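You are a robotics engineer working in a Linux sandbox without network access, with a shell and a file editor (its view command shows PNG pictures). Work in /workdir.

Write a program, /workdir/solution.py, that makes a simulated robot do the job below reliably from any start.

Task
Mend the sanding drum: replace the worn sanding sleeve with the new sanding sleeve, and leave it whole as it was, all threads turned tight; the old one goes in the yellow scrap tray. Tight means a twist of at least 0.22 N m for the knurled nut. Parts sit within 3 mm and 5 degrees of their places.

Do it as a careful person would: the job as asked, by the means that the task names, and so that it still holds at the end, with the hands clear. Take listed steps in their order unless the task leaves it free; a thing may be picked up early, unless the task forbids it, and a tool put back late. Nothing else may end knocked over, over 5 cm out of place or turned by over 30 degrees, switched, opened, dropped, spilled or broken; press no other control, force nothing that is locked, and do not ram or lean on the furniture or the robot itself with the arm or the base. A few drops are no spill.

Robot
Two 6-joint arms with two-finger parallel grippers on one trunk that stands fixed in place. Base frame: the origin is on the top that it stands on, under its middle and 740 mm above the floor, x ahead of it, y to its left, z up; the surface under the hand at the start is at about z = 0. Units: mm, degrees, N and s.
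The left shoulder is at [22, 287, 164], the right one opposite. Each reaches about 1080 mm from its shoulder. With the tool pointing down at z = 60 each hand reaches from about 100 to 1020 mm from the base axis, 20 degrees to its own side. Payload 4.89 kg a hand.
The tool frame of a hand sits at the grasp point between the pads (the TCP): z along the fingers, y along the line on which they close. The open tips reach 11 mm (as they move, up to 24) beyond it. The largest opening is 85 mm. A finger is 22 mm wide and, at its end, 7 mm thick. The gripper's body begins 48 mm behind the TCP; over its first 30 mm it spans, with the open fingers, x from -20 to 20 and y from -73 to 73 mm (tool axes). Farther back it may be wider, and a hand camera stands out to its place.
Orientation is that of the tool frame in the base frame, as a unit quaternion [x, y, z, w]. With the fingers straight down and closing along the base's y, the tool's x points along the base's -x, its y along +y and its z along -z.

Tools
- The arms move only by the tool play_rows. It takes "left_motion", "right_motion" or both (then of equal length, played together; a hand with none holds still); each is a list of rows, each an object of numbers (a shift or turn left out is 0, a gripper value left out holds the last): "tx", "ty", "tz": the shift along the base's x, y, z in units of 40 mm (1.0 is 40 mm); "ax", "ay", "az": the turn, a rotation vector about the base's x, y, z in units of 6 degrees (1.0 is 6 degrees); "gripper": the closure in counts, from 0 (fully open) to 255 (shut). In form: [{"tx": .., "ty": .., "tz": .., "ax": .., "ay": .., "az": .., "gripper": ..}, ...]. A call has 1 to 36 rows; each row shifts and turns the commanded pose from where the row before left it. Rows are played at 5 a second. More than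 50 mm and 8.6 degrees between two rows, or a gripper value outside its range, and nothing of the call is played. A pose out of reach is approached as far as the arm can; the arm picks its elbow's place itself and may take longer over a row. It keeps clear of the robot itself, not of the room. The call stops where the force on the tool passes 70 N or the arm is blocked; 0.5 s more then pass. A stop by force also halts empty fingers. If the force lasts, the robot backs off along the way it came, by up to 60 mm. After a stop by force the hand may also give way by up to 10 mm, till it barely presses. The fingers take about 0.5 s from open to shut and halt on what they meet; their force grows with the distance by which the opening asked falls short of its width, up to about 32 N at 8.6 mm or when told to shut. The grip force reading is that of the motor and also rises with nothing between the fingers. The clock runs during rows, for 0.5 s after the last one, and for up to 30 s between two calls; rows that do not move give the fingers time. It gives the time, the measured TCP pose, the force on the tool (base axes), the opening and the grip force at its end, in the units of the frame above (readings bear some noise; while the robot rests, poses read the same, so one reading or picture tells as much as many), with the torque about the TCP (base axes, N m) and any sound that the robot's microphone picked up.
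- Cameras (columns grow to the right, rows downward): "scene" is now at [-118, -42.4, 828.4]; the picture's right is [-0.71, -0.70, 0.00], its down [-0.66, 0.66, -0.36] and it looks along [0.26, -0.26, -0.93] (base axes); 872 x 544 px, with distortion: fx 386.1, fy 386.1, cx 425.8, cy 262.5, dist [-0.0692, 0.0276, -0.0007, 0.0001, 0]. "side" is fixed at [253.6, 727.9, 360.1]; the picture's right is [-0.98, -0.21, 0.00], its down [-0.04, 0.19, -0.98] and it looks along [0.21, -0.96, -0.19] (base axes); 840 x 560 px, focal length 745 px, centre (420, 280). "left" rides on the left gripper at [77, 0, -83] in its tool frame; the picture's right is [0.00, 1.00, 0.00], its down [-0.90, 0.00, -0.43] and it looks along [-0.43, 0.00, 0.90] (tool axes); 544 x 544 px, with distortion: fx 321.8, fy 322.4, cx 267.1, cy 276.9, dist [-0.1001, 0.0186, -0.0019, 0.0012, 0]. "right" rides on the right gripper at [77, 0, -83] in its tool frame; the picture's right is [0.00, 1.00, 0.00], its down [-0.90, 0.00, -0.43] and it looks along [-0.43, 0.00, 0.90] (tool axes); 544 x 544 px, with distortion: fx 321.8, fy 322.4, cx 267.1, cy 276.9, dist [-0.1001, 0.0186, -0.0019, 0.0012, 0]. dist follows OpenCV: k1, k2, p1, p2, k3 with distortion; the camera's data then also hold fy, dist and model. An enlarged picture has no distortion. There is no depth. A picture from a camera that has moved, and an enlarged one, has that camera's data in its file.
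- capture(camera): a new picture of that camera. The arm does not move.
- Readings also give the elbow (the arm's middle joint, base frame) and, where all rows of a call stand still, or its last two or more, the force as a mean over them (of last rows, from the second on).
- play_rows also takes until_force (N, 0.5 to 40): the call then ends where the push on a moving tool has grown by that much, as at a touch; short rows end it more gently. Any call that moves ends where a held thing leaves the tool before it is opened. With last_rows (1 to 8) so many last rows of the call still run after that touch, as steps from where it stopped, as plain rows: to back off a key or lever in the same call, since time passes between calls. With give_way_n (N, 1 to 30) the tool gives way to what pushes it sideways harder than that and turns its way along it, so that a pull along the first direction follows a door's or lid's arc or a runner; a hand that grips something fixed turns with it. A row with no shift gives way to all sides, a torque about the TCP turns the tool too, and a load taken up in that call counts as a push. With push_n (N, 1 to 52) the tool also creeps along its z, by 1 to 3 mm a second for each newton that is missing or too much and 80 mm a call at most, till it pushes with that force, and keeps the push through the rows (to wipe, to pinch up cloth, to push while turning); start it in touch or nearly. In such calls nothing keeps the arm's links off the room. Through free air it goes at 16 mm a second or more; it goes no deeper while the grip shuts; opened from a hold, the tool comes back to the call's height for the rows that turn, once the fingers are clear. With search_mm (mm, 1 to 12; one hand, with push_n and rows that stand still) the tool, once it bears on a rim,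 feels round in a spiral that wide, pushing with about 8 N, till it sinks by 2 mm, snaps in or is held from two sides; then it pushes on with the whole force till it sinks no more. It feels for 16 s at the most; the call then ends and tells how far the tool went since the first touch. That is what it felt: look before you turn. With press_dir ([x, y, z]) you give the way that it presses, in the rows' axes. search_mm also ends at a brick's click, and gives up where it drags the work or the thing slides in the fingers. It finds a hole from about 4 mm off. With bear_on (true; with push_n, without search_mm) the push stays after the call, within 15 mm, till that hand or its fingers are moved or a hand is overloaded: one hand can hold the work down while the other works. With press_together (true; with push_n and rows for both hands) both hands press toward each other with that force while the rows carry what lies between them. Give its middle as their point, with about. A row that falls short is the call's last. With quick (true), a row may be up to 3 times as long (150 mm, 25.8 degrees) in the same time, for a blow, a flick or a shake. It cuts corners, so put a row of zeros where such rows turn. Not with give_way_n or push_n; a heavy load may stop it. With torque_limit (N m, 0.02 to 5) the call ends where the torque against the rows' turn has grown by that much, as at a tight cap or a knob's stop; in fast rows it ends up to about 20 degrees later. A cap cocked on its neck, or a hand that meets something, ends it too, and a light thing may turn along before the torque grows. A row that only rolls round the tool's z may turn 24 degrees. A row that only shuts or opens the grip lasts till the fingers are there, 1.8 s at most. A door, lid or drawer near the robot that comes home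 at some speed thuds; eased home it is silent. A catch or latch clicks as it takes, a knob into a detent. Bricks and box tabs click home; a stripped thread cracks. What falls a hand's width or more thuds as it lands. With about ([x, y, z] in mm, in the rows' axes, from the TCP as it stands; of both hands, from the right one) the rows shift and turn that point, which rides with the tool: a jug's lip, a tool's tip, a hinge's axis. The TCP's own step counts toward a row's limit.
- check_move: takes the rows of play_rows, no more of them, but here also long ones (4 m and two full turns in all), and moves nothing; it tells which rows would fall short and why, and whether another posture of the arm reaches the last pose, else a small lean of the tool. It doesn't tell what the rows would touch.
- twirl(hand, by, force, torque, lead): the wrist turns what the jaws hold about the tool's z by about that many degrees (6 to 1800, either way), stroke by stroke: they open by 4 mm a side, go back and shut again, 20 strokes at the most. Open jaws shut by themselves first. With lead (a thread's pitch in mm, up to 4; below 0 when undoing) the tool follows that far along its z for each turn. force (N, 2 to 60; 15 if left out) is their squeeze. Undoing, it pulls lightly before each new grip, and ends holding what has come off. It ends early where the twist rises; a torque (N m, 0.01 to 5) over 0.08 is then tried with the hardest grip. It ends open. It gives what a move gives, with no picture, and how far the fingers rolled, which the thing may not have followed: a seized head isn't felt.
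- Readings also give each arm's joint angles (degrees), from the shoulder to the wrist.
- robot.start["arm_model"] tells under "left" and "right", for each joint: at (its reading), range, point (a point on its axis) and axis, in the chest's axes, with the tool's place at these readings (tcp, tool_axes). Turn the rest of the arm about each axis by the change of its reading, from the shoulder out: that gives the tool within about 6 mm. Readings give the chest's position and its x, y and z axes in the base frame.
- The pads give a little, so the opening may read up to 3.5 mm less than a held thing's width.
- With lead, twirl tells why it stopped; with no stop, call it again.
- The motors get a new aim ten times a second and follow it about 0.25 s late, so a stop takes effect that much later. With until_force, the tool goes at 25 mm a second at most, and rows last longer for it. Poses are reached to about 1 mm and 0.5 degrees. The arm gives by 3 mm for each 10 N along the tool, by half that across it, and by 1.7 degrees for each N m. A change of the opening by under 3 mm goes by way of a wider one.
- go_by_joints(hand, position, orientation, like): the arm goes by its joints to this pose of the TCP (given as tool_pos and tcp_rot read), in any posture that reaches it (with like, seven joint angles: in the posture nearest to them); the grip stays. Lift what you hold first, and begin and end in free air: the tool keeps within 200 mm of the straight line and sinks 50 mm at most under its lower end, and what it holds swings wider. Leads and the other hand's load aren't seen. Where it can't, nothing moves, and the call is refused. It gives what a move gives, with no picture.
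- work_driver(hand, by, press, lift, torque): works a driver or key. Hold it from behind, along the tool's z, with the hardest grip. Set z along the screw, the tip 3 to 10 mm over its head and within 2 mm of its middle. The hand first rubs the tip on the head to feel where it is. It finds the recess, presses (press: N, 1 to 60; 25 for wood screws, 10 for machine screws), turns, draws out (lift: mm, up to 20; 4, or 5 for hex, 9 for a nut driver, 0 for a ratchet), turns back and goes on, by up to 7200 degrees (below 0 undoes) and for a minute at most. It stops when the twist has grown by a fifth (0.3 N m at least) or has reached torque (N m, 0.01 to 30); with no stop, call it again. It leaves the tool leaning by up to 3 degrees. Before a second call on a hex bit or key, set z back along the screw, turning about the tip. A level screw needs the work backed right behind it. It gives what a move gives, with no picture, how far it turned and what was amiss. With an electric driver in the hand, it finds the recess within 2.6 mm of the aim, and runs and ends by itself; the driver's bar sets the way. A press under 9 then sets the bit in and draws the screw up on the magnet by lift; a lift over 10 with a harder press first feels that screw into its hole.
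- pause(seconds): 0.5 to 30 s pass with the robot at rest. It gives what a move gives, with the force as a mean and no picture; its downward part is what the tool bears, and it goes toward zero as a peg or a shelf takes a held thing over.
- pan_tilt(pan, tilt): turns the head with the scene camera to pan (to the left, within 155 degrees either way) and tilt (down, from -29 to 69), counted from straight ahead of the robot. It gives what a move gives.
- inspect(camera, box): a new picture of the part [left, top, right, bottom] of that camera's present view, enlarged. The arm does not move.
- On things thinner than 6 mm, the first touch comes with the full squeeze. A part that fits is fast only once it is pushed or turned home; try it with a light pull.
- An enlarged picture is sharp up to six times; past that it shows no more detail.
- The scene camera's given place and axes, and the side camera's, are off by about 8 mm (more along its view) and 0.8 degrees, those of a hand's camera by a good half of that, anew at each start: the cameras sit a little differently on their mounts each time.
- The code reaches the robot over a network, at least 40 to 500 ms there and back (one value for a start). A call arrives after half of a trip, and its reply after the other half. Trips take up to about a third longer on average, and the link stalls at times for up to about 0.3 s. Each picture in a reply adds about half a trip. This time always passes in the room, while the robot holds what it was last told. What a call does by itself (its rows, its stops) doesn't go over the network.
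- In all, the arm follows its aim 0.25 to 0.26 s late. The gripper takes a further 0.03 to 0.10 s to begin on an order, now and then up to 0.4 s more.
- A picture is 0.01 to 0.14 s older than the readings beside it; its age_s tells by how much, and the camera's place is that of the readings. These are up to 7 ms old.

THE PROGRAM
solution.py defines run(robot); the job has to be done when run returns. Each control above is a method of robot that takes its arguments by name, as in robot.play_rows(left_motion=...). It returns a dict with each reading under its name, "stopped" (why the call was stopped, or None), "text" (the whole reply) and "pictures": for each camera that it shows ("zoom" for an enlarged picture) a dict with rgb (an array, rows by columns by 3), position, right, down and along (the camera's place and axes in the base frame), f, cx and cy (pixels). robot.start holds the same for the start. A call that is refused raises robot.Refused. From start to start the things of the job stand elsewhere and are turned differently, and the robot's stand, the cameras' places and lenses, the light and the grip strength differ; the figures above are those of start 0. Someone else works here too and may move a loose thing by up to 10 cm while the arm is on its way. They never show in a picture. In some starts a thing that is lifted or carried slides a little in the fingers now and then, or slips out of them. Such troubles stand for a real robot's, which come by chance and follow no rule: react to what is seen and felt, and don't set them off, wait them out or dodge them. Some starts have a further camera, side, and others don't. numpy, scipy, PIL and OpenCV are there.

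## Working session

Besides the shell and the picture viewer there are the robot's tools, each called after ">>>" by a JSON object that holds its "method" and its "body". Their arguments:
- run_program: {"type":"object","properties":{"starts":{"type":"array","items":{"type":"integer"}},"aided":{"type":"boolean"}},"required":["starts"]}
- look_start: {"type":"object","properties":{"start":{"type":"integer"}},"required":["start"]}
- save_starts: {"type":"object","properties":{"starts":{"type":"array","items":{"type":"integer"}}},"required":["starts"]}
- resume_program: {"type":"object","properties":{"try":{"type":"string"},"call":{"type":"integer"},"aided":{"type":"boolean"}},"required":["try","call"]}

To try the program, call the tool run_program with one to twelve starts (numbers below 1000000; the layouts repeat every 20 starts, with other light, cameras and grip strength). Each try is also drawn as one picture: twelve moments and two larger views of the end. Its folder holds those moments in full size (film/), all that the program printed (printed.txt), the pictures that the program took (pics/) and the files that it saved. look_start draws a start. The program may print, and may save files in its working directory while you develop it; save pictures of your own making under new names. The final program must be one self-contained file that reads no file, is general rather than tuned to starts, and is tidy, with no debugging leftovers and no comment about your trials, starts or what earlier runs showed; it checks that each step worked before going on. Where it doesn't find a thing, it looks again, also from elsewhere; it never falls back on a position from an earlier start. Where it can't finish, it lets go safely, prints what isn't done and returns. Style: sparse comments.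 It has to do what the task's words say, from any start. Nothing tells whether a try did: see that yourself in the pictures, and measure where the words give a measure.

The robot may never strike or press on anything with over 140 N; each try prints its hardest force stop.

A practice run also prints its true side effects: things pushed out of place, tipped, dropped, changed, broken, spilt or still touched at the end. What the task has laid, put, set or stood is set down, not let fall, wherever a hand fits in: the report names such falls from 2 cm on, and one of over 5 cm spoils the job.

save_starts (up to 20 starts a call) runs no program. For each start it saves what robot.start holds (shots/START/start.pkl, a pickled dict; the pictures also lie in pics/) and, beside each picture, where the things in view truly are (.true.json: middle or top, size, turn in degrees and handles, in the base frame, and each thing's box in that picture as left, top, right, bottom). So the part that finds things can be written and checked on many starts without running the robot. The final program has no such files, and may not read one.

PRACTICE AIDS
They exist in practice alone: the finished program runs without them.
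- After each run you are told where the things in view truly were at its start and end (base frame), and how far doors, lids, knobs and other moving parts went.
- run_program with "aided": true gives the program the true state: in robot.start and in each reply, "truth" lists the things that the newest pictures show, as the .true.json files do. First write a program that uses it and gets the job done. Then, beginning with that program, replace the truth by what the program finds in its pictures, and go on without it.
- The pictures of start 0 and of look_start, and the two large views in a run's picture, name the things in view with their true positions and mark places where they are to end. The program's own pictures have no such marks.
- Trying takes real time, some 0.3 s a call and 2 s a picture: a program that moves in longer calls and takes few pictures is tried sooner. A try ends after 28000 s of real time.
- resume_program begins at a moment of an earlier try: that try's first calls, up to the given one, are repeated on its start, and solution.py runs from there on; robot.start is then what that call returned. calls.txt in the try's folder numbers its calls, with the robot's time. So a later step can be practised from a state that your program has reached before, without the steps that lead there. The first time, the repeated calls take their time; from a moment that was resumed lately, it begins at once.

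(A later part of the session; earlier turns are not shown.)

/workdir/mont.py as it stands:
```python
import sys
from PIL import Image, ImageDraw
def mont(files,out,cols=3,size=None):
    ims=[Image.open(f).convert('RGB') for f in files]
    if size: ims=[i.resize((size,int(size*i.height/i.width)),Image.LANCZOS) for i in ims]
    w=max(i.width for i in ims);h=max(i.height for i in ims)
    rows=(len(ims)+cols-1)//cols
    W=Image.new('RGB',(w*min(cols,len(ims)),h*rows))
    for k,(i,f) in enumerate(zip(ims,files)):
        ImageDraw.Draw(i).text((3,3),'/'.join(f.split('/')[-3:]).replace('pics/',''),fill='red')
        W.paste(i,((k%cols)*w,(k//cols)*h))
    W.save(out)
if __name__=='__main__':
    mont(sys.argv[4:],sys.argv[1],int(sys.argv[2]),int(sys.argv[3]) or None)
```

```bash
cd /workdir; cut -c1-210 runs/012_start37/log.txt | grep -v '^cal' | sed -n '1,175p'
```

```text
STEP move the left arm aside
  #1 play_ left_mo=14 t=3.5 p=533.3 -173.8 331.7 e=0.0 0.0 0.0 F=0.3 0.1 0.0 Mz=-0.01 w=85.2 ff=0.1  
STEP find the parts
  #2 play_ right_m=11 t=6.5 p=309.5 -70.2 398.9 e=0.0 0.0 0.0 F=0.3 0.6 0.0 Mz=0.0 w=85.2 ff=0.0  
PIC 0 new=[429,120,25]/-93/0 pressure=[350,82,97]/-90/0 guide=[350,82,107]/-90/0 knurled=[350,82,122]/-90/0 worn=[350,82,67]/-90/0 yellow=[285,-152,15]/2/0
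drum? [355.83 77.04] 0.58 0.69
bench? new sleeve [432.83 113.58] 0.52 True
   rim 0.89 red 0.37
survey [[291.36 -154.67] [69.93 55.36] 1.08 0 30] [[511.90 156.89] 1.50] [355.83 77.04] [432.83 113.58 0.00]
STEP measure the drum
  #4 play_ right_m=9 t=10.7 p=356.8 77.1 290.8 e=0.0 0.0 0.0 F=-0.1 -0.4 -0.2 Mz=0.05 w=85.2 ff=0.1  
PIC 1 new=[429,120,25]/-93/0 pressure=[350,82,97]/-90/0 guide=[350,82,107]/-90/0 knurled=[350,82,122]/-90/0 worn=[350,82,67]/-90/0 yellow=[285,-152,15]/2/0
  #6 play_ right_m=13 t=14.4 p=356.2 77.3 184.7 e=0.2 -0.1 120.2 F=0.7 0.6 0.3 Mz=0.01 w=85.2 ff=0.1  
PIC 2 new=[429,120,25]/-93/0 pressure=[350,82,97]/-90/0 guide=[350,82,107]/-90/0 knurled=[350,82,122]/-90/0 worn=[350,82,67]/-90/0 yellow=[285,-152,15]/2/0
  #8 play_ right_m=11 t=17.6 p=356.4 77.2 184.8 e=0.0 -0.2 0.0 F=-0.5 -0.6 -0.1 Mz=0.02 w=85.2 ff=0.1  
PIC 3 new=[429,120,25]/-93/0 pressure=[350,82,97]/-90/0 guide=[350,82,107]/-90/0 knurled=[350,82,122]/-90/0 worn=[350,82,67]/-90/0 yellow=[285,-152,15]/2/0
  #10 play_ right_m=10 t=20.7 p=356.4 77.4 184.8 e=0.1 -0.2 -104.8 F=0.7 -0.3 0.3 Mz=0.01 w=85.2 ff=0.1  
PIC 4 new=[429,120,25]/-93/0 pressure=[350,82,97]/-90/0 guide=[350,82,107]/-90/0 knurled=[350,82,122]/-90/0 worn=[350,82,67]/-90/0 yellow=[285,-152,15]/2/0
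  #12 play_ right_m=3 t=22.4 p=356.4 76.9 151.1 e=0.1 -0.2 -104.8 F=0.0 0.4 -0.1 Mz=-0.01 w=85.2 ff=0.1  
PIC 5 new=[429,120,25]/-93/0 pressure=[350,82,97]/-90/0 guide=[350,82,107]/-90/0 knurled=[350,82,122]/-90/0 worn=[350,82,67]/-90/0 yellow=[285,-152,15]/2/0
mount [0.74 0.55 -6.77 0.74 0.10 0.03] axis [350.42 81.97] misses [0.02 -0.04 -0.02 -0.02 0.01 0.03 0.07 -0.09 -0.08 0.11]
STEP take off the knurled nut
  #14 play_ right_m=12 t=26.8 p=351.2 81.6 190.4 e=0.2 -0.1 -0.2 F=-1.1 0.0 0.0 Mz=0.0 w=85.2 ff=0.1  
PIC 6 new=[429,120,25]/-93/0 pressure=[350,82,97]/-90/0 guide=[350,82,107]/-90/0 knurled=[350,82,122]/-90/0 worn=[350,82,67]/-90/0 yellow=[285,-152,15]/2/0
drum? knurled nut over seat 1.00 0.64
   hsv 41.68 0.61 1.18
  #16 play_ right_m=3 t=29.1 p=351.1 81.6 190.3 e=0.2 -0.1 -0.2 F=-0.5 0.6 0.5 Mz=0.06 w=52.1 ff=0.1  
  #17 play_ right_m=14 until_f=6 t=32.6 p=350.5 81.7 140.8 e=0.2 -0.1 -0.2 F=0.1 -0.7 0.1 Mz=0.0 w=52.1 ff=0.1  
PIC 7 new=[429,120,25]/-93/0 pressure=[350,82,97]/-90/0 guide=[350,82,107]/-90/0 knurled=[350,82,122]/-90/0 worn=[350,82,67]/-90/0 yellow=[285,-152,15]/2/0
between knurled nut [[[-1.37 0.06] 0.56]]
  #19 play_ right_m=1 t=34.2 p=350.5 81.9 141.2 e=0.2 -0.1 -0.2 F=0.5 2.1 1.4 Mz=0.01 w=34.1 ff=30.4  
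  #20 play_ right_m=8 t=37.2 p=349.7 81.6 141.9 e=-0.1 -0.2 -118.5 F=-1.9 1.4 1.2 Mz=-0.06 w=34.1 ff=31.0  
  #21 play_ right_m=16 t=41.1 p=349.9 81.7 142.8 e=-0.0 -0.1 -148.6 F=-1.8 1.9 -6.3 Mz=-0.03 w=34.1 ff=30.7  
lag 4.07
  #22 play_ right_m=1 t=42.1 p=349.9 81.6 142.8 e=-0.0 -0.1 -148.4 F=-3.9 0.5 -0.6 Mz=0.03 w=34.1 ff=31.0  
  #23 play_ right_m=17 t=46.9 p=350.4 82.0 142.3 e=-0.2 -0.1 -118.5 F=-2.3 1.7 0.6 Mz=-0.01 w=34.1 ff=30.8  
  #24 play_ right_m=16 t=50.8 p=350.0 82.1 143.9 e=-0.0 -0.1 -148.6 F=-1.6 1.1 -9.7 Mz=0.02 w=34.1 ff=31.3  
lag 4.35
  #25 play_ right_m=1 t=51.7 p=349.9 82.0 143.9 e=0.0 0.1 -148.7 F=-1.9 2.7 -0.7 Mz=-0.05 w=34.1 ff=31.4  
  #26 play_ right_m=17 t=57.0 p=350.1 82.3 144.0 e=-0.3 0.0 -118.5 F=-0.8 3.6 0.0 Mz=0.03 w=34.1 ff=30.6  
  #27 play_ right_m=16 t=60.9 p=350.3 82.1 145.3 e=0.0 0.0 -148.1 F=0.7 5.4 -7.8 Mz=-0.04 w=34.1 ff=30.1  
lag 4.32
  #28 play_ right_m=1 t=61.9 p=350.3 82.1 145.2 e=-0.1 -0.2 -148.1 F=-3.2 -0.9 1.3 Mz=-0.03 w=34.1 ff=30.4  
  #29 play_ right_m=17 t=66.7 p=350.2 82.2 146.3 e=-0.2 -0.0 -118.5 F=-3.4 -0.7 3.0 Mz=-0.03 w=34.1 ff=30.6  
  #30 play_ right_m=16 t=70.6 p=350.2 82.1 147.5 e=-0.1 -0.1 -148.5 F=-1.6 1.0 -7.3 Mz=0.02 w=34.1 ff=31.1  
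lag 3.50
  #31 play_ right_m=1 t=71.5 p=350.2 82.2 147.5 e=-0.2 -0.2 -148.5 F=-3.9 -1.3 0.7 Mz=-0.05 w=34.1 ff=30.7  
  #32 play_ right_m=17 t=77.2 p=350.1 81.8 146.8 e=-0.2 0.1 -118.6 F=-3.8 3.5 0.3 Mz=0.02 w=34.1 ff=30.8  
  #33 play_ right_m=16 t=81.1 p=350.0 81.7 148.3 e=-0.2 -0.2 -148.3 F=-2.4 1.2 -7.2 Mz=-0.04 w=34.1 ff=30.5  
lag 4.07
  #34 play_ right_m=1 t=82.1 p=350.0 81.7 148.3 e=-0.2 -0.2 -148.3 F=-3.6 -1.7 0.4 Mz=-0.01 w=34.1 ff=31.1  
  #35 play_ right_m=17 t=86.8 p=350.0 81.8 148.2 e=-0.1 0.1 -118.5 F=-2.8 1.6 1.1 Mz=0.01 w=34.1 ff=30.6  
  #36 play_ right_m=16 t=90.8 p=349.9 82.0 149.3 e=-0.2 0.1 -148.0 F=-1.0 3.8 -8.2 Mz=-0.01 w=34.1 ff=31.0  
lag 4.45
  #37 play_ right_m=1 t=91.7 p=349.9 82.0 149.3 e=-0.2 0.1 -148.0 F=-3.8 2.6 0.5 Mz=-0.03 w=34.1 ff=30.3  
  #38 play_ right_m=17 t=97.4 p=350.0 82.2 149.5 e=-0.1 0.1 -118.5 F=-2.9 -0.1 0.4 Mz=0.02 w=34.1 ff=30.3  
  #39 play_ right_m=16 t=101.3 p=350.2 81.7 154.6 e=0.1 0.1 -148.4 F=0.2 -0.3 -1.1 Mz=0.02 w=34.1 ff=30.5  
lag 0.53
  #40 play_ right_m=4 until_f=8 t=102.9 p=350.5 81.6 162.9 e=0.1 -0.0 -148.4 F=-0.3 1.2 -1.5 Mz=0.03 w=34.1 ff=30.6  
  #41 play_ right_m=3 until_f=8 t=104.2 p=350.1 81.8 170.2 e=0.1 0.1 -148.4 F=-0.4 0.4 -0.5 Mz=-0.01 w=34.1 ff=30.7  
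PIC 8 new=[429,120,25]/-93/0 pressure=[350,82,97]/-90/0 guide=[350,82,107]/-90/0 knurled=[350,82,151]/57/0 worn=[350,82,67]/-90/0 yellow=[285,-152,15]/2/0
hold knurled nut [[[0.92 0.70] 0.52]]
  #43 play_ right_m=19 t=109.1 p=240.7 159.9 86.5 e=0.2 -0.0 0.3 F=0.0 -0.3 -0.9 Mz=0.0 w=34.1 ff=30.6  
  #44 play_ right_m=18 until_f=3 t=113.1 p=240.4 159.4 28.6 e=0.2 -0.0 0.3 F=-0.1 0.9 0.4 Mz=0.02 w=34.1 ff=30.5 stopped in row 17 (right hand): the force on the tool changed by as much as was asked; the comman
  #45 play_ right_m=1 t=114.2 p=240.4 159.4 28.6 e=0.2 0.0 -0.2 F=0.1 0.2 0.1 Mz=-0.03 w=50.0 ff=0.0  
  #46 play_ right_m=4 t=115.8 p=240.6 159.7 79.0 e=-0.3 -0.0 -0.2 F=0.2 0.3 0.2 Mz=-0.02 w=50.0 ff=0.0  
  #47 play_ right_m=3 t=117.2 p=240.6 159.7 78.0 e=-0.3 -0.0 -0.2 F=0.3 0.1 0.5 Mz=-0.01 w=85.2 ff=0.1  
PIC 9 new=[429,120,25]/-93/0 pressure=[350,82,97]/-90/0 guide=[350,82,107]/-90/0 knurled=[241,160,9]/-155/0 worn=[350,82,67]/-90/0 yellow=[285,-152,15]/2/0
bench? knurled nut [241.03 159.68] 0.71 True
   hsv 42.50 0.59 1.48
STEP take off the guide disc
  #49 play_ right_m=13 t=120.8 p=349.8 81.3 172.6 e=-0.3 -0.0 -0.2 F=-0.6 0.0 -0.5 Mz=-0.02 w=85.2 ff=0.0  
PIC 10 new=[429,120,25]/-93/0 pressure=[350,82,97]/-90/0 guide=[350,82,107]/-90/0 knurled=[241,160,9]/-155/0 worn=[350,82,67]/-90/0 yellow=[285,-152,15]/2/0
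drum? guide disc over seat 0.25 0.57
   hsv 41.05 0.09 1.53
  #51 play_ right_m=3 t=123.8 p=349.8 81.3 172.6 e=-0.3 -0.0 -0.2 F=0.0 0.2 -0.1 Mz=0.01 w=71.9 ff=0.0  
  #52 play_ right_m=14 until_f=6 t=127.3 p=350.3 82.0 123.8 e=-0.3 -0.0 -0.2 F=0.3 -0.3 -0.1 Mz=-0.01 w=71.9 ff=0.0  
PIC 11 new=[429,120,25]/-93/0 pressure=[350,82,97]/-90/0 guide=[350,82,107]/-90/0 knurled=[241,160,9]/-155/0 worn=[350,82,67]/-90/0 yellow=[285,-152,15]/2/0
between guide disc [[[-0.53 -0.02] 0.56]]
  #54 play_ right_m=1 t=129.3 p=350.3 82.0 124.3 e=-0.2 -0.1 -0.2 F=0.3 0.2 -0.1 Mz=-0.01 w=54.0 ff=30.6  
  #55 play_ right_m=12 until_f=8 t=132.5 p=350.1 81.7 166.2 e=-0.3 -0.0 -0.2 F=-0.5 -0.4 0.0 Mz=-0.02 w=53.7 ff=30.1  
PIC 12 new=[429,120,25]/-93/0 pressure=[350,82,97]/-90/0 guide=[350,82,149]/-85/0 knurled=[241,160,9]/-155/0 worn=[350,82,67]/-90/0 yellow=[285,-152,15]/2/0
hold guide disc [[[-0.10 0.45] 0.40]]
  #57 play_ right_m=12 t=136.0 p=229.8 0.3 80.9 e=-0.2 -0.1 -0.2 F=0.3 -1.1 0.2 Mz=-0.02 w=53.7 ff=29.9  
  #58 play_ right_m=18 until_f=3 t=140.1 p=230.3 0.6 23.0 e=-0.3 -0.1 -0.2 F=0.4 0.0 -0.8 Mz=0.0 w=53.7 ff=30.5 stopped in row 17 (right hand): the force on the tool changed by as much as was asked; the command
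  #59 play_ right_m=1 t=141.2 p=230.3 0.6 22.9 e=-0.3 -0.1 -0.2 F=-0.5 0.9 -0.6 Mz=-0.02 w=70.9 ff=0.0  
  #60 play_ right_m=4 t=142.8 p=229.7 0.1 72.4 e=-0.1 0.3 -0.2 F=-0.4 -0.6 0.1 Mz=-0.02 w=70.9 ff=0.0  
  #61 play_ right_m=3 t=144.4 p=229.7 0.1 72.3 e=-0.1 0.3 -0.2 F=-0.6 1.0 0.8 Mz=-0.01 w=85.3 ff=0.0  
PIC 13 rubber=[350,82,67]/-90/0 new=[429,120,25]/-93/0 pressure=[350,82,97]/-90/0 guide=[230,0,6]/-85/0 knurled=[241,160,9]/-155/0 worn=[350,82,67]/-90/0 yellow=[285,-152,15]/2/0
bench? guide disc [230.37 0.10] 0.76 True
   hsv 43.04 0.09 1.76
STEP take off the pressure plate
  #63 play_ right_m=13 t=148.1 p=350.2 81.1 160.7 e=0.1 0.1 -0.2 F=-0.1 0.1 0.1 Mz=-0.01 w=85.3 ff=0.0  
PIC 14 new=[429,120,25]/-93/0 pressure=[350,82,97]/-90/0 guide=[230,0,6]/-85/0 knurled=[241,160,9]/-155/0 worn=[350,82,67]/-90/0 yellow=[285,-152,15]/2/0
drum? pressure plate over seat 0.25 0.55
   hsv 52.37 0.03 1.01
  #65 play_ right_m=3 t=151.2 p=350.2 81.0 160.7 e=0.1 0.1 -0.2 F=0.1 -0.5 0.5 Mz=-0.01 w=71.4 ff=0.1  
  #66 play_ right_m=13 until_f=6 t=154.6 p=349.9 81.5 115.4 e=0.1 0.1 -0.2 F=-0.1 0.1 0.4 Mz=0.01 w=71.4 ff=0.1  
  #67 play_ right_m=2 t=155.7 p=350.0 81.5 114.1 e=0.1 0.1 -0.2 F=0.5 -0.3 0.4 Mz=-0.01 w=71.4 ff=0.2  
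  #68 play_ right_m=2 t=156.8 p=350.9 82.3 114.4 e=0.1 0.1 -0.2 F=0.0 -0.7 0.2 Mz=-0.05 w=71.4 ff=0.0  
  #69 play_ right_m=2 t=157.9 p=349.9 82.4 114.3 e=0.1 0.1 -0.2 F=-0.2 -0.7 0.0 Mz=0.01 w=71.4 ff=0.1  
PIC 15 new=[429,120,25]/-93/0 pressure=[350,82,97]/-90/0 guide=[230,0,6]/-85/0 knurled=[241,160,9]/-155/0 worn=[350,82,67]/-90/0 yellow=[285,-152,15]/2/0
between pressure plate [[[-0.15 -0.09] 0.49]]
  #71 play_ right_m=1 t=160.1 p=350.0 82.3 114.5 e=0.1 0.1 -0.2 F=0.7 0.8 0.0 Mz=0.03 w=52.6 ff=30.6  
  #72 play_ right_m=15 until_f=8 t=163.9 p=349.6 81.8 167.1 e=0.1 0.1 -0.2 F=0.3 -0.2 -1.8 Mz=0.0 w=52.6 ff=30.9  
PIC 16 rubber=[350,82,67]/-90/0 new=[429,120,25]/-93/0 pressure=[350,82,149]/-90/0 guide=[230,0,6]/-85/0 knurled=[241,160,9]/-155/0 worn=[350,82,67]/-90/0 yellow=[285,-152,15]/2/0
hold pressure plate [[[0.05 -0.06] 0.53]]
  #74 play_ right_m=12 t=167.3 p=429.3 -40.8 83.2 e=0.1 0.1 -0.2 F=-0.6 0.5 -0.4 Mz=-0.04 w=52.6 ff=30.7  
  #75 play_ right_m=18 until_f=3 t=171.6 p=429.2 -40.6 22.7 e=0.1 0.1 -0.2 F=-0.4 -0.5 0.6 Mz=-0.01 w=52.6 ff=30.6 stopped in row 18 (right hand): the force on the tool changed by as much as was asked; the comm
  #76 play_ right_m=1 t=172.9 p=429.2 -40.6 22.6 e=0.1 0.1 -0.2 F=0.4 -0.3 -0.5 Mz=-0.04 w=68.7 ff=0.1  
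  #77 play_ right_m=4 t=174.4 p=429.2 -40.6 69.4 e=0.1 0.1 -0.2 F=0.1 0.6 0.1 Mz=0.01 w=68.7 ff=0.0  
  #78 play_ right_m=3 t=176.0 p=429.3 -40.6 69.3 e=0.1 0.1 -0.2 F=-0.2 0.0 0.1 Mz=-0.01 w=84.8 ff=0.0  
PIC 17 new=[429,120,25]/-93/0 pressure=[429,-41,5]/-90/0 guide=[230,0,6]/-85/0 knurled=[241,160,9]/-155/0 worn=[350,82,67]/-90/0 yellow=[285,-152,15]/2/0
bench? pressure plate [429.48 -40.71] 0.70 True
   hsv 44.31 0.02 1.16
STEP put the worn sleeve in the tray
  #80 play_ right_m=13 t=179.7 p=351.0 81.5 150.7 e=0.1 0.1 -0.2 F=0.7 -0.5 0.5 Mz=0.0 w=84.8 ff=0.1  
PIC 18 rubber=[350,82,67]/-90/0 new=[429,120,25]/-93/0 pressure=[429,-41,5]/-90/0 guide=[230,0,6]/-85/0 knurled=[241,160,9]/-155/0 worn=[350,82,67]/-90/0 yellow=[285,-152,15]/2/0
drum? worn sleeve over seat -1.25 0.59
   rim 0.89 red 0.00
  #82 play_ right_m=3 t=186.4 p=351.0 81.5 150.7 e=0.1 0.1 -0.2 F=-0.4 0.1 -0.1 Mz=0.0 w=72.9 ff=0.0  
  #83 play_ right_m=17 until_f=6 t=190.5 p=350.2 81.5 90.2 e=0.1 0.1 -0.2 F=-0.2 0.0 0.4 Mz=0.0 w=72.9 ff=0.0  
  #84 play_ right_m=2 t=191.6 p=350.4 81.5 89.3 e=0.1 0.1 -0.2 F=-0.3 0.2 0.0 Mz=-0.02 w=72.9 ff=0.1  
  #85 play_ right_m=2 t=192.8 p=351.2 82.6 88.2 e=0.1 0.1 -0.2 F=-1.1 0.1 0.6 Mz=0.01 w=72.9 ff=0.0  
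  #86 play_ right_m=2 t=193.9 p=350.0 81.8 88.7 e=0.1 0.1 -0.2 F=-0.2 0.1 -0.5 Mz=0.01 w=72.9 ff=0.0  
PIC 19 rubber=[350,82,67]/-90/0 new=[429,120,25]/-93/0 pressure=[429,-41,5]/-90/0 guide=[230,0,6]/-85/0 knurled=[241,160,9]/-155/0 worn=[350,82,67]/-90/0 yellow=[285,-152,15]/2/0
between worn sleeve [[[1.58 -0.32] 0.58]]
  #88 play_ right_m=2 t=195.6 p=350.0 81.7 88.9 e=0.1 0.1 -0.2 F=0.3 0.4 -0.2 Mz=-0.01 w=54.8 ff=12.1  
  #89 play_ right_m=2 t=196.7 p=350.0 81.7 89.0 e=0.1 0.1 -0.2 F=0.3 0.2 -0.4 Mz=0.0 w=54.4 ff=7.8  
  #90 play_ right_m=16 until_f=12 t=200.7 p=350.1 82.3 147.8 e=0.1 0.1 -0.2 F=-0.4 -0.1 0.2 Mz=0.0 w=54.4 ff=7.8  
PIC 20 rubber=[350,82,67]/-90/0 new=[429,120,25]/-93/0 pressure=[429,-41,5]/-90/0 guide=[230,0,6]/-85/0 knurled=[241,160,9]/-155/0 worn=[350,82,126]/-90/0 yellow=[285,-152,15]/2/0
rubber [0.30 0.31 0.37] [0.03 0.05 0.07]
  #92 play_ right_m=13 until_f=8 t=204.3 p=350.8 82.3 193.0 e=0.1 0.1 -0.2 F=0.0 -1.0 -0.5 Mz=0.0 w=54.4 ff=7.4  
  #93 play_ right_m=11 t=207.3 p=292.2 -154.4 310.4 e=0.1 0.1 -0.2 F=-0.5 -0.6 -0.4 Mz=-0.01 w=54.4 ff=7.5  
PIC 21 rubber=[350,82,67]/-90/0 new=[429,120,25]/-93/0 pressure=[429,-41,5]/-90/0 guide=[230,0,6]/-85/0 knurled=[241,160,9]/-155/0 worn=[292,-154,288]/-90/0 yellow=[285,-152,15]/2/0
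tray [[284.52 -153.99] [70.57 55.45] 1.93 0 30]
PIC 22 rubber=[350,82,67]/-90/0 new=[429,120,25]/-93/0 pressure=[429,-41,5]/-90/0 guide=[230,0,6]/-85/0 knurled=[241,160,9]/-155/0 worn=[292,-154,288]/-90/0 yellow=[285,-152,15]/2/0
hold worn sleeve [[[1.92 -0.31] 0.47]]
  #96 play_ right_m=7 t=210.2 p=283.2 -153.3 113.8 e=0.1 0.1 -0.2 F=0.0 -0.1 -0.3 Mz=0.01 w=54.4 ff=7.2  
  #97 play_ right_m=18 until_f=3 t=214.6 p=284.0 -153.8 50.4 e=0.1 0.2 -0.2 F=-1.4 0.5 0.5 Mz=0.03 w=54.4 ff=7.4 stopped in row 18 (right hand): the force on the tool changed by as much as was asked; the comman
  #98 play_ right_m=1 t=215.7 p=284.0 -153.7 50.5 e=0.1 0.2 -0.2 F=-0.4 0.5 0.1 Mz=0.01 w=70.8 ff=0.0  
  #99 play_ right_m=4 t=217.2 p=283.8 -153.5 112.7 e=0.1 0.1 -0.2 F=-1.5 -0.1 0.4 Mz=0.02 w=70.8 ff=0.1  
  #100 play_ right_m=3 t=218.6 p=283.8 -153.6 114.1 e=0.1 0.2 -0.2 F=-0.5 0.3 -0.5 Mz=0.0 w=85.0 ff=0.0  
PIC 23 new=[429,120,25]/-93/0 pressure=[429,-41,5]/-90/0 guide=[230,0,6]/-85/0 knurled=[241,160,9]/-155/0 worn=[284,-153,29]/-90/0 yellow=[285,-152,15]/2/0
bench? worn sleeve [284.69 -153.99] 0.45 True
   rim 1.00 red 0.00
  #102 play_ right_m=7 t=221.1 p=284.2 -153.7 310.9 e=0.1 0.2 -0.2 F=-0.3 0.0 0.7 Mz=0.02 w=85.0 ff=0.1  
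PIC 24 rubber=[350,82,67]/-90/0 new=[429,120,25]/-93/0 pressure=[429,-41,5]/-90/0 guide=[230,0,6]/-85/0 knurled=[241,160,9]/-155/0 worn=[284,-153,29]/-90/0 yellow=[285,-152,15]/2/0
tray [[284.57 -153.67] [70.62 55.24] 2.22 0 30]
STEP put on the new sleeve
  #104 play_ right_m=15 t=225.3 p=432.7 113.2 110.0 e=-0.1 -0.2 -15.1 F=0.1 1.1 0.1 Mz=-0.05 w=85.0 ff=0.0  
PIC 25 rubber=[350,82,67]/-90/0 new=[429,120,25]/-93/0 pressure=[429,-41,5]/-90/0 guide=[230,0,6]/-85/0 knurled=[241,160,9]/-155/0 worn=[284,-153,29]/-90/0 yellow=[285,-152,15]/2/0
bench? new sleeve [429.53 119.78] 0.57 True
   rim 1.00 red 1.00
  #106 play_ right_m=3 t=227.0 p=430.2 119.8 110.1 e=-0.1 -0.2 -15.1 F=1.0 0.5 -0.2 Mz=0.0 w=73.3 ff=0.0  
  #107 play_ right_m=17 until_f=6 t=231.1 p=429.7 120.2 48.9 e=0.0 -0.2 -15.1 F=-0.5 -0.3 -0.7 Mz=-0.04 w=73.3 ff=0.1  
  #108 play_ right_m=2 t=232.2 p=429.8 120.1 47.6 e=-0.1 -0.2 -15.1 F=-1.1 -0.2 0.1 Mz=0.01 w=73.3 ff=0.1  
PIC 26 rubber=[350,82,67]/-90/0 new=[429,120,25]/-93/0 pressure=[429,-41,5]/-90/0 guide=[230,0,6]/-85/0 knurled=[241,160,9]/-155/0 worn=[284,-153,29]/-90/0 yellow=[285,-152,15]/2/0
between new sleeve [[[0.56 0.22] 0.50]]
  #110 play_ right_m=2 t=234.0 p=429.8 120.1 48.0 e=-0.1 -0.2 -15.1 F=-0.9 -0.6 0.8 Mz=-0.03 w=53.8 ff=6.7  
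  #111 play_ right_m=2 t=235.1 p=429.8 120.1 48.0 e=-0.1 -0.2 -15.1 F=0.1 -0.4 -0.1 Mz=0.0 w=53.6 ff=10.8  
  #112 play_ right_m=2 t=236.2 p=429.8 120.1 48.0 e=-0.1 -0.2 -15.1 F=-0.3 -0.3 1.1 Mz=0.02 w=53.6 ff=10.5  
  #113 play_ right_m=13 t=239.6 p=350.8 81.3 191.7 e=0.0 -0.2 -0.2 F=0.4 1.0 -1.1 Mz=-0.02 w=53.6 ff=11.0  
PIC 27 rubber=[350,82,67]/-90/0 new=[350,81,162]/-81/0 pressure=[429,-41,5]/-90/0 guide=[230,0,6]/-85/0 knurled=[241,160,9]/-155/0 worn=[284,-153,29]/-90/0 yellow=[285,-152,15]/2/0
hold new sleeve [[[-3.89 2.15] 0.28]]
TROUBLE put_on the new sleeve has slid in the fingers
  #115 play_ right_m=2 t=241.1 p=350.8 81.3 191.6 e=0.0 -0.2 -0.2 F=0.2 0.2 -1.1 Mz=-0.03 w=53.6 ff=10.1  
  #116 play_ right_m=10 t=243.8 p=420.5 209.3 108.0 e=0.1 -0.0 0.2 F=0.2 -0.4 0.4 Mz=0.0 w=53.6 ff=10.7  
  #117 play_ right_m=18 until_f=3 t=247.7 p=420.1 210.0 54.5 e=0.1 -0.1 0.2 F=-0.1 -1.4 0.5 Mz=0.01 w=53.6 ff=10.8 stopped in row 16 (right hand): the force on the tool changed by as much as was asked; the comm
  #118 play_ right_m=5 until_f=3 t=248.8 p=420.2 210.0 54.5 e=0.1 -0.0 0.1 F=-0.1 -0.2 1.0 Mz=0.02 w=53.6 ff=10.7 stopped in row 2 (right hand): the force on the tool changed by as much as was asked; the comman
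  #119 play_ right_m=5 until_f=3 t=249.9 p=420.2 210.0 54.5 e=0.1 -0.1 0.2 F=-0.2 0.0 0.3 Mz=0.0 w=53.6 ff=10.5 stopped in row 2 (right hand): the force on the tool changed by as much as was asked; the commande
  #120 play_ right_m=1 t=251.0 p=420.2 210.1 54.4 e=0.1 -0.0 0.2 F=0.2 -1.0 -0.2 Mz=0.03 w=71.1 ff=0.0  
  #121 play_ right_m=4 t=252.6 p=420.0 210.1 116.1 e=-0.3 0.3 0.1 F=0.5 -0.4 0.0 Mz=0.02 w=71.1 ff=0.0  
  #122 play_ right_m=1 t=253.5 p=420.1 210.1 116.0 e=-0.3 0.3 0.1 F=0.6 -0.3 -0.1 Mz=-0.02 w=71.1 ff=0.0  
  #123 play_ right_m=4 t=255.0 p=420.5 210.6 172.3 e=-0.3 0.3 0.1 F=0.4 -0.8 -0.7 Mz=-0.01 w=71.1 ff=0.1  
```

```bash
cd /workdir && cut -c1-400 runs/012_start28/log.txt | tail -14; grep mount runs/012_start28/log.txt
```

```text
  #54 play_ right_m=2 t=140.1 p=200.0 32.9 125.7 e=-0.3 -0.2 -0.2 F=-0.8 -1.2 0.4 Mz=-0.05 w=72.5 ff=0.1  
  #55 play_ right_m=2 t=141.3 p=199.5 32.5 125.1 e=-0.3 -0.2 -0.2 F=1.3 -0.2 -0.3 Mz=0.0 w=72.5 ff=0.1  
PIC 11 new=[188,-118,25]/101/0 pressure=[200,32,97]/-90/0 guide=[200,32,107]/-90/0 knurled=[250,160,9]/-164/0 worn=[200,32,67]/-90/0 yellow=[220,-268,15]/-90/0
between guide disc [[[-1.52 -0.64] 0.43]]
  #57 play_ right_m=1 t=143.6 p=199.6 32.4 125.4 e=-0.3 -0.2 -0.2 F=0.1 0.0 0.4 Mz=0.02 w=53.9 ff=33.9  
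  #58 play_ right_m=12 until_f=8 t=146.8 p=200.1 31.3 166.3 e=-0.3 -0.2 -0.2 F=0.5 0.4 -0.7 Mz=0.02 w=53.9 ff=33.3  
PIC 12 new=[188,-118,25]/101/0 pressure=[200,32,97]/-90/0 guide=[201,31,148]/-90/0 knurled=[250,160,9]/-164/0 worn=[200,32,67]/-90/0 yellow=[220,-268,15]/-90/0
hold guide disc [[[-1.05 0.44] 0.45]]
  #60 play_ right_m=12 t=149.3 p=178.7 91.5 171.8 e=0.1 -0.1 -0.3 F=-0.6 -0.6 -0.4 Mz=0.01 w=53.9 ff=33.3  [right hand out of reach, approached as far as the arm can: row 4 (row 4: the arm would meet the other arm; short by 6.0 mm and 0.0 degrees)]
TROUBLE take_off the arm did not get there (it fell short)
  #61 play_ right_m=2 t=150.5 p=178.8 91.3 171.9 e=0.1 -0.1 -0.3 F=-0.3 0.1 0.0 Mz=0.0 w=53.9 ff=32.9  
  #62 play_ right_m=9 t=151.6 p=178.8 91.3 171.9 e=0.1 -0.1 -0.3 F=0.3 -0.5 -1.2 Mz=0.01 w=53.9 ff=33.9  [right hand out of reach, approached as far as the arm can: row 1 (row 1: the arm would meet the other arm; short by 36.0 mm and 0.0 degrees)]
  #63 play_ right_m=2 t=152.9 p=178.8 91.3 171.9 e=0.1 -0.1 -0.3 F=0.4 0.1 -0.2 Mz=0.01 w=53.9 ff=33.8  
  #64 play_ right_m=9 t=154.0 p=178.8 91.3 171.9 e=0.1 -0.1 -0.3 F=0.1 0.3 -0.5 Mz=0.04 w=53.9 ff=33.8  [right hand out of reach, approached as far as the arm can: row 1 (row 1: the arm would meet the other arm; short by 36.0 mm and 0.0 degrees)]
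mount [1.75 0.49 -3.45 -0.11 -0.42 -0.26] axis [199.77 32.56] misses [-0.04 0.04 0.00 0.25 -0.20 -0.18 0.22 -0.23 0.03 0.11]
```

```bash
cd /workdir && python3 mont.py v/a.png 2 900 runs/012_start28/film/$(ls runs/012_start28/film | tail -1) runs/012_start37/film/$(ls runs/012_start37/film | sed -n 5p) shots/3/pics/*scene.png shots/5/pics/*scene.png; ls runs/012_start28/film; cut -c1-200 runs/012_start37/log.txt | sed -n '176,400p' | grep -v '^PIC' | cut -c1-150 | tail -135
```

```text
00_0s.png
01_16s.png
02_23s.png
03_36s.png
04_54s.png
05_64s.png
06_86s.png
07_96s.png
08_114s.png
09_132s.png
10_140s.png
11_154s.png
  #129 play_ right_m=2 t=264.9 p=420.3 209.2 48.0 e=-0.3 0.3 0.2 F=0.4 -1.1 -0.5 Mz=0.0 w=73.3 ff=0.1  
  #130 play_ right_m=2 t=266.1 p=420.4 210.4 48.0 e=-0.3 0.3 0.2 F=0.0 0.2 0.2 Mz=-0.03 w=73.3 ff=0.1  
between new sleeve [[[0.66 0.55] 0.50]]
  #132 play_ right_m=2 t=267.8 p=420.4 210.4 48.2 e=-0.3 0.3 0.2 F=-0.4 0.4 0.3 Mz=-0.04 w=53.5 ff=7.3  
  #133 play_ right_m=2 t=268.9 p=420.4 210.4 48.3 e=-0.3 0.3 0.1 F=-0.9 -0.1 0.9 Mz=0.05 w=53.5 ff=8.4  
  #134 play_ right_m=14 t=272.4 p=350.6 82.2 191.2 e=-0.2 0.1 -0.3 F=0.5 0.7 -0.1 Mz=0.01 w=53.5 ff=8.6  
hold new sleeve [[[-1.17 0.78] 0.49]]
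  #136 play_ right_m=4 t=274.4 p=349.8 82.3 143.2 e=-0.2 0.2 -0.3 F=0.1 -0.7 -0.4 Mz=0.0 w=53.5 ff=8.3  
  #137 play_ right_m=2 t=275.5 p=350.8 82.3 144.1 e=-0.2 0.1 -0.3 F=0.9 -0.4 -0.5 Mz=0.02 w=53.5 ff=8.9  
  #138 play_ right_m=16 until_f=4 t=276.9 p=350.7 81.7 137.3 e=-0.2 0.2 -0.3 F=0.6 0.2 0.5 Mz=0.01 w=53.5 ff=8.9 stopped in row 4 (right hand): the fo
slide new sleeve [0.28 -0.27 47.00]
  #139 play_ right_m=2 push_n=6 search_=4 t=292.8 p=349.9 82.7 84.0 e=-1.1 0.1 -0.9 F=0.1 -1.2 0.7 Mz=0.01 w=53.5 ff=9.0 stopped in row 2 (right hand)
searched new sleeve [-0.52 0.73 -6.30] [-1.15 0.11 0.00]
  #140 play_ right_m=1 t=293.9 p=349.9 82.7 83.9 e=-1.1 0.1 -0.9 F=0.5 -0.3 -0.2 Mz=0.0 w=71.4 ff=0.0  
  #141 play_ right_m=4 t=295.5 p=348.5 83.4 144.1 e=-0.0 0.1 -0.9 F=0.1 0.1 0.5 Mz=0.03 w=71.4 ff=0.0  
  #142 play_ right_m=3 t=297.0 p=349.6 82.3 144.9 e=-0.0 0.1 -0.9 F=-0.5 -0.4 0.8 Mz=0.0 w=85.4 ff=0.0  
drum? new sleeve over seat -0.50 0.57
   rim 0.89 red 1.00
STEP put on the pressure plate
  #144 play_ right_m=13 t=306.8 p=428.8 -40.1 68.3 e=0.1 0.0 -0.1 F=1.3 -0.2 0.2 Mz=0.0 w=85.4 ff=0.1  
bench? pressure plate [429.44 -40.68] 0.71 True
   hsv 44.81 0.02 1.32
  #146 play_ right_m=3 t=308.7 p=428.8 -40.1 68.3 e=0.1 0.0 -0.1 F=0.2 0.6 -1.0 Mz=0.0 w=71.2 ff=0.1  
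  #147 play_ right_m=13 until_f=6 t=312.0 p=430.0 -41.0 21.7 e=0.1 0.0 -0.1 F=-0.7 -0.2 -0.2 Mz=-0.02 w=71.2 ff=0.1  
  #148 play_ right_m=2 t=313.1 p=430.0 -41.0 21.8 e=0.1 0.0 -0.1 F=-0.4 -0.8 -0.1 Mz=-0.03 w=71.2 ff=0.2  
  #149 play_ right_m=2 t=314.2 p=428.9 -40.2 21.7 e=0.1 0.0 -0.1 F=-0.3 -0.1 -0.1 Mz=0.0 w=71.2 ff=0.1  
  #150 play_ right_m=2 t=315.4 p=428.9 -40.2 21.7 e=0.1 0.0 -0.1 F=0.1 -1.2 0.5 Mz=0.0 w=71.2 ff=0.1  
between pressure plate [[[-0.11 0.03] 0.69]]
  #152 play_ right_m=1 t=317.4 p=429.0 -40.1 22.9 e=0.1 0.0 -0.1 F=-0.5 0.3 0.8 Mz=0.0 w=52.8 ff=31.1  
  #153 play_ right_m=13 t=320.8 p=349.5 82.3 167.0 e=0.1 0.0 -0.1 F=-0.2 0.4 0.4 Mz=0.02 w=52.8 ff=30.8  
hold pressure plate [[[0.46 -0.13] 0.56]]
  #155 play_ right_m=3 t=322.5 p=349.9 82.6 155.9 e=0.1 0.0 -0.1 F=-0.1 -0.3 -1.2 Mz=-0.03 w=52.8 ff=30.7  
  #156 play_ right_m=2 t=323.6 p=350.2 81.6 155.8 e=0.1 0.0 -0.1 F=-0.3 -0.6 -0.3 Mz=-0.01 w=52.8 ff=30.9  
  #157 play_ right_m=13 until_f=4 t=325.9 p=350.4 81.8 132.7 e=0.1 0.0 -0.1 F=-0.1 0.8 -0.1 Mz=-0.01 w=52.8 ff=30.7 stopped in row 8 (right hand): the
slide pressure plate [-0.02 -0.17 17.80]
  #158 play_ right_m=7 until_f=4 t=327.0 p=350.3 82.0 132.3 e=0.1 0.0 -0.1 F=0.1 -0.3 -0.1 Mz=-0.02 w=52.8 ff=30.2 stopped in row 2 (right hand): the 
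slide pressure plate [-0.12 0.03 17.40]
  #159 play_ right_m=7 until_f=5 t=328.1 p=350.3 82.0 132.2 e=0.1 0.0 -0.1 F=-0.7 0.3 -0.3 Mz=0.02 w=52.8 ff=30.9 stopped in row 2 (right hand): the f
slide pressure plate [-0.12 0.03 17.30]
  #160 play_ right_m=7 until_f=6 t=329.2 p=350.2 81.8 131.9 e=0.1 0.0 -0.1 F=-0.3 0.5 0.1 Mz=-0.03 w=52.8 ff=30.6 stopped in row 2 (right hand): the f
slide pressure plate [-0.22 -0.17 17.00]
  #161 play_ right_m=7 until_f=8 t=330.4 p=350.2 81.7 132.3 e=0.1 -0.1 -0.1 F=-0.7 -0.3 -0.2 Mz=-0.01 w=52.8 ff=30.8 stopped in row 2 (right hand): th
slide pressure plate [-0.22 -0.27 17.40]
  #162 play_ right_m=7 until_f=8 t=332.6 p=350.0 81.8 115.1 e=0.1 -0.1 -0.1 F=0.1 0.3 0.7 Mz=0.0 w=52.8 ff=30.2 stopped in row 7 (right hand): the for
slide pressure plate [-0.42 -0.17 0.20]
  #163 play_ right_m=1 t=333.7 p=350.0 81.8 115.0 e=0.1 0.0 -0.1 F=0.1 -0.7 -0.1 Mz=0.0 w=68.5 ff=0.1  
  #164 play_ right_m=4 t=335.3 p=350.0 81.9 161.6 e=0.1 -0.1 -0.1 F=-0.1 -0.4 0.7 Mz=0.03 w=68.5 ff=0.0  
  #165 play_ right_m=3 t=336.8 p=351.2 82.0 161.6 e=0.1 -0.1 -0.1 F=0.5 1.1 0.3 Mz=0.0 w=84.8 ff=0.1  
drum? pressure plate over seat 0.25 0.49
   hsv 48.80 0.03 1.08
STEP put on the guide disc
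  #167 play_ right_m=13 t=342.1 p=230.3 0.5 72.1 e=0.1 -0.1 -0.1 F=0.2 -0.5 0.0 Mz=0.0 w=84.8 ff=0.1  
bench? guide disc [229.94 0.41] 0.76 True
   hsv 42.79 0.08 1.62
  #169 play_ right_m=3 t=344.0 p=230.3 0.5 72.2 e=0.1 -0.1 -0.1 F=0.0 0.4 0.4 Mz=-0.02 w=71.8 ff=0.0  
  #170 play_ right_m=14 until_f=6 t=347.5 p=230.4 0.9 23.7 e=0.1 -0.1 -0.1 F=0.5 -0.2 0.3 Mz=0.0 w=71.8 ff=0.0  
  #171 play_ right_m=2 t=348.6 p=230.6 0.0 22.9 e=0.1 -0.1 -0.1 F=0.3 0.1 0.0 Mz=0.0 w=71.8 ff=0.0  
  #172 play_ right_m=2 t=349.8 p=229.4 1.0 22.6 e=0.1 -0.1 -0.1 F=0.6 0.5 -0.4 Mz=0.01 w=71.8 ff=0.1  
  #173 play_ right_m=2 t=350.9 p=229.5 -0.3 22.8 e=0.1 -0.1 -0.1 F=0.2 -0.3 -0.4 Mz=0.03 w=71.8 ff=0.1  
between guide disc [[[-0.11 -0.10] 0.65]]
  #175 play_ right_m=1 t=352.9 p=229.6 -0.2 22.9 e=0.0 -0.1 -0.1 F=-0.7 -1.1 2.0 Mz=0.03 w=53.6 ff=30.7  
  #176 play_ right_m=13 t=356.2 p=350.9 81.6 168.0 e=-0.1 0.1 -0.1 F=0.4 0.5 -0.6 Mz=0.01 w=53.6 ff=30.9  
hold guide disc [[[0.61 0.49] 0.42]]
  #178 play_ right_m=3 t=357.9 p=350.8 81.5 156.8 e=-0.1 0.1 -0.1 F=0.0 0.1 -0.4 Mz=0.0 w=53.6 ff=30.3  
  #179 play_ right_m=2 t=359.1 p=350.7 82.5 155.5 e=-0.1 0.1 -0.1 F=-0.8 0.3 -0.3 Mz=0.0 w=53.6 ff=30.5  
  #180 play_ right_m=2 t=360.2 p=349.8 81.4 155.5 e=-0.1 0.1 -0.1 F=-0.2 0.7 0.0 Mz=0.03 w=53.6 ff=30.7  
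  #181 play_ right_m=2 t=361.3 p=350.6 82.0 156.0 e=-0.1 0.1 -0.1 F=0.1 -0.1 0.3 Mz=0.0 w=53.6 ff=30.1  
  #182 play_ right_m=10 until_f=4 t=363.6 p=349.9 82.4 133.9 e=-0.1 0.1 -0.1 F=-0.4 -0.4 0.2 Mz=0.01 w=53.6 ff=30.3 stopped in row 8 (right hand): the
slide guide disc [-0.52 0.43 10.00]
  #183 play_ right_m=5 until_f=4 t=364.9 p=350.1 82.2 131.8 e=-0.1 0.1 -0.1 F=-0.7 -1.1 -0.5 Mz=-0.02 w=53.6 ff=30.7 stopped in row 3 (right hand): th
slide guide disc [-0.32 0.23 7.90]
  #184 play_ right_m=4 until_f=5 t=366.0 p=350.1 82.2 131.8 e=-0.1 0.1 -0.1 F=-1.0 -0.4 1.2 Mz=-0.02 w=53.6 ff=30.7 stopped in row 2 (right hand): the
slide guide disc [-0.32 0.23 7.90]
  #185 play_ right_m=4 until_f=6 t=367.1 p=350.1 82.2 131.8 e=-0.1 0.1 -0.1 F=-1.6 -0.9 0.7 Mz=-0.01 w=53.6 ff=29.9 stopped in row 2 (right hand): the
slide guide disc [-0.32 0.23 7.90]
  #186 play_ right_m=4 until_f=8 t=368.3 p=350.1 82.2 131.8 e=-0.1 0.1 -0.1 F=0.2 -0.1 0.1 Mz=0.03 w=53.6 ff=30.7 stopped in row 2 (right hand): the f
slide guide disc [-0.32 0.23 7.90]
  #187 play_ right_m=4 until_f=8 t=370.0 p=349.9 81.9 123.9 e=0.5 -0.2 -0.1 F=-0.3 0.4 0.7 Mz=-0.03 w=53.6 ff=30.3 stopped in row 4 (right hand): the 
slide guide disc [-0.52 -0.07 0.00]
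  #188 play_ right_m=1 t=371.1 p=349.9 81.9 123.9 e=0.5 -0.2 -0.1 F=-0.1 0.3 0.3 Mz=0.0 w=70.9 ff=0.0  
  #189 play_ right_m=4 t=372.6 p=349.7 82.0 172.6 e=-0.1 0.2 -0.1 F=0.8 0.7 0.5 Mz=0.02 w=70.9 ff=0.2  
  #190 play_ right_m=3 t=374.3 p=350.5 82.2 172.2 e=-0.1 0.2 -0.1 F=0.4 0.7 -0.1 Mz=0.0 w=85.1 ff=0.1  
drum? guide disc over seat 0.25 0.58
   hsv 41.32 0.09 1.51
STEP put on the knurled nut
  #192 play_ right_m=11 t=378.6 p=241.0 159.3 77.8 e=-0.1 0.2 -0.1 F=-0.4 0.1 0.6 Mz=0.01 w=85.1 ff=0.1  
bench? knurled nut [241.15 159.35] 0.73 True
   hsv 42.29 0.59 1.44
  #194 play_ right_m=3 t=380.6 p=241.1 159.4 77.8 e=-0.1 0.2 -0.1 F=-0.1 -0.6 0.7 Mz=-0.01 w=52.3 ff=0.1  
  #195 play_ right_m=14 until_f=6 t=384.1 p=241.0 159.8 28.6 e=-0.1 0.2 -0.1 F=-0.1 -0.4 0.0 Mz=0.01 w=52.3 ff=0.1  
  #196 play_ right_m=2 t=385.2 p=241.3 158.8 27.2 e=-0.1 0.2 -0.1 F=0.2 0.5 0.4 Mz=0.03 w=52.3 ff=0.0  
  #197 play_ right_m=2 t=386.3 p=240.9 160.0 27.3 e=-0.1 0.2 -0.1 F=1.2 0.1 0.5 Mz=-0.02 w=52.3 ff=0.0  
  #198 play_ right_m=2 t=387.5 p=240.9 158.7 27.2 e=-0.1 0.2 -0.1 F=0.9 0.4 0.8 Mz=0.02 w=52.3 ff=0.0  
between knurled nut [[[-0.41 0.08] 0.66]]
  #200 play_ right_m=1 t=389.5 p=240.9 158.7 27.2 e=-0.1 0.2 -0.1 F=0.2 -0.1 0.6 Mz=0.0 w=34.2 ff=30.8  
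  #201 play_ right_m=13 t=392.8 p=350.5 81.2 172.0 e=-0.1 0.2 -0.1 F=-0.1 0.4 -1.9 Mz=-0.02 w=34.2 ff=30.9  
hold knurled nut [[[-0.13 0.28] 0.59]]
  #203 play_ right_m=14 t=396.7 p=350.7 82.1 172.0 e=-0.2 0.1 -148.6 F=-0.7 0.5 -1.0 Mz=-0.02 w=34.2 ff=30.3  
  #204 play_ right_m=3 t=398.0 p=350.7 82.2 161.0 e=-0.2 0.1 -148.6 F=-0.2 0.0 -1.4 Mz=0.0 w=34.2 ff=30.4  
  #205 play_ right_m=2 t=399.1 p=350.7 82.2 160.6 e=-0.2 0.1 -148.6 F=-1.0 -0.1 -0.5 Mz=-0.03 w=34.2 ff=30.9  
  #206 play_ right_m=5 until_f=4 t=400.6 p=350.4 81.8 153.6 e=-0.2 0.1 -148.6 F=-0.7 0.1 -0.9 Mz=0.01 w=34.2 ff=30.0 stopped in row 4 (right hand): th
slide knurled nut [-0.02 -0.17 4.40]
  #207 play_ right_m=2 push_n=6 search_=4 t=405.4 p=349.8 81.7 148.1 e=-0.1 0.0 -148.0 F=0.5 -0.8 -0.5 Mz=0.0 w=33.7 ff=30.4 stopped in row 2 (right h
searched knurled nut [-0.62 -0.27 -1.10] [-0.11 0.03 0.00]
  #208 play_ right_m=14 push_n=5 t=409.5 p=350.0 81.7 146.5 e=-0.1 0.1 -118.8 F=0.1 -0.8 3.8 Mz=0.04 w=33.7 ff=29.5  
  #209 play_ right_m=2 t=410.6 p=350.0 81.7 146.5 e=-0.1 -0.1 -119.0 F=1.2 -3.2 -3.9 Mz=0.0 w=33.7 ff=30.3  
  #210 play_ right_m=1 t=411.6 p=350.0 81.7 146.5 e=-0.1 -0.1 -119.0 F=0.8 -4.4 2.2 Mz=0.01 w=33.7 ff=30.3  
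caught True 146.50
  #211 play_ right_m=18 t=417.0 p=350.4 82.3 144.9 e=0.1 0.1 -148.1 F=0.4 0.2 0.0 Mz=0.01 w=33.7 ff=11.8  
  #212 play_ right_m=14 torque_=0.15 t=420.5 p=350.3 82.2 143.7 e=0.1 -0.1 -118.4 F=0.1 -1.0 -0.2 Mz=-0.01 w=33.7 ff=12.3  
  #213 play_ right_m=18 t=425.5 p=350.5 82.2 144.1 e=0.1 -0.0 -148.0 F=-0.2 0.2 0.2 Mz=-0.01 w=33.7 ff=12.0  
  #214 play_ right_m=14 torque_=0.15 t=429.0 p=350.1 82.0 142.6 e=0.1 0.2 -118.2 F=0.4 -0.8 0.4 Mz=-0.01 w=33.7 ff=11.5  
  #215 play_ right_m=18 t=434.0 p=350.3 81.9 142.4 e=0.1 0.2 -148.3 F=0.7 -0.3 0.6 Mz=-0.01 w=33.7 ff=12.0  
  #216 play_ right_m=14 torque_=0.15 t=437.6 p=350.3 82.2 140.9 e=-0.0 0.4 -118.3 F=0.3 -0.1 0.2 Mz=0.02 w=33.7 ff=12.4  
  #217 play_ right_m=18 t=442.5 p=350.5 82.2 141.4 e=-0.0 -0.1 -148.1 F=-0.1 -0.7 3.3 Mz=-0.05 w=33.7 ff=12.1  
  #218 play_ right_m=14 torque_=0.15 t=446.0 p=350.2 82.3 140.1 e=-0.1 -0.1 -118.4 F=-0.1 -0.7 2.2 Mz=0.06 w=33.7 ff=11.9  
  #219 play_ right_m=1 t=447.6 p=350.1 82.3 138.9 e=-0.1 -0.1 -118.4 F=-0.2 -0.4 0.4 Mz=0.07 w=50.1 ff=0.1  
  #220 play_ right_m=4 t=449.1 p=349.7 81.4 188.9 e=-0.1 -0.1 -118.4 F=-0.3 -0.1 -0.1 Mz=-0.07 w=50.1 ff=0.0  
  #221 play_ right_m=10 t=452.0 p=349.9 82.3 189.7 e=0.1 0.1 0.3 F=0.2 0.7 1.1 Mz=0.03 w=84.7 ff=0.0  
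drum? knurled nut over seat 2.50 0.68
   hsv 41.68 0.62 1.12
STEP tighten the nut
  #223 play_ right_m=3 t=454.1 p=349.9 82.4 191.6 e=0.1 0.1 0.3 F=-0.6 0.4 -0.5 Mz=0.0 w=84.7 ff=0.2  
drum? knurled nut over seat 2.50 0.69
   hsv 41.59 0.62 1.13
  #225 play_ right_m=1 t=455.9 p=349.9 82.4 191.6 e=0.1 0.1 0.3 F=0.0 0.5 -0.1 Mz=-0.04 w=48.1 ff=0.1  
  #226 play_ right_m=14 until_f=6 t=459.4 p=350.0 82.3 141.9 e=0.1 0.1 0.3 F=0.4 -0.3 0.0 Mz=0.05 w=48.1 ff=0.2  
  #227 play_ right_m=2 t=460.5 p=350.3 82.4 142.9 e=0.1 0.1 0.3 F=-0.3 -0.1 0.1 Mz=0.0 w=48.1 ff=0.0  
  #228 twirl hand=right by=720 force=15 torque=0.4 lead=1.5 t=507.4 p=350.1 82.0 140.6 e=0.3 0.0 48.5 F=0.3 -0.1 -0.7 Mz=0.02 w=50.4 ff=0.0 the twist 
  #229 play_ right_m=4 t=509.0 p=350.8 81.7 190.5 e=0.3 0.0 48.5 F=0.8 0.9 -0.4 Mz=0.02 w=50.4 ff=0.1  
  #230 play_ right_m=8 t=511.3 p=350.3 82.0 193.1 e=0.2 -0.0 0.2 F=0.0 -0.2 0.5 Mz=0.01 w=85.2 ff=0.1  
drum? knurled nut over seat 1.00 0.62
   hsv 41.73 0.62 1.12
STEP take the hand away
  #232 play_ right_m=6 t=514.1 p=349.9 81.7 330.3 e=0.2 -0.0 0.2 F=-0.5 -0.3 0.8 Mz=0.04 w=85.2 ff=0.1  
```

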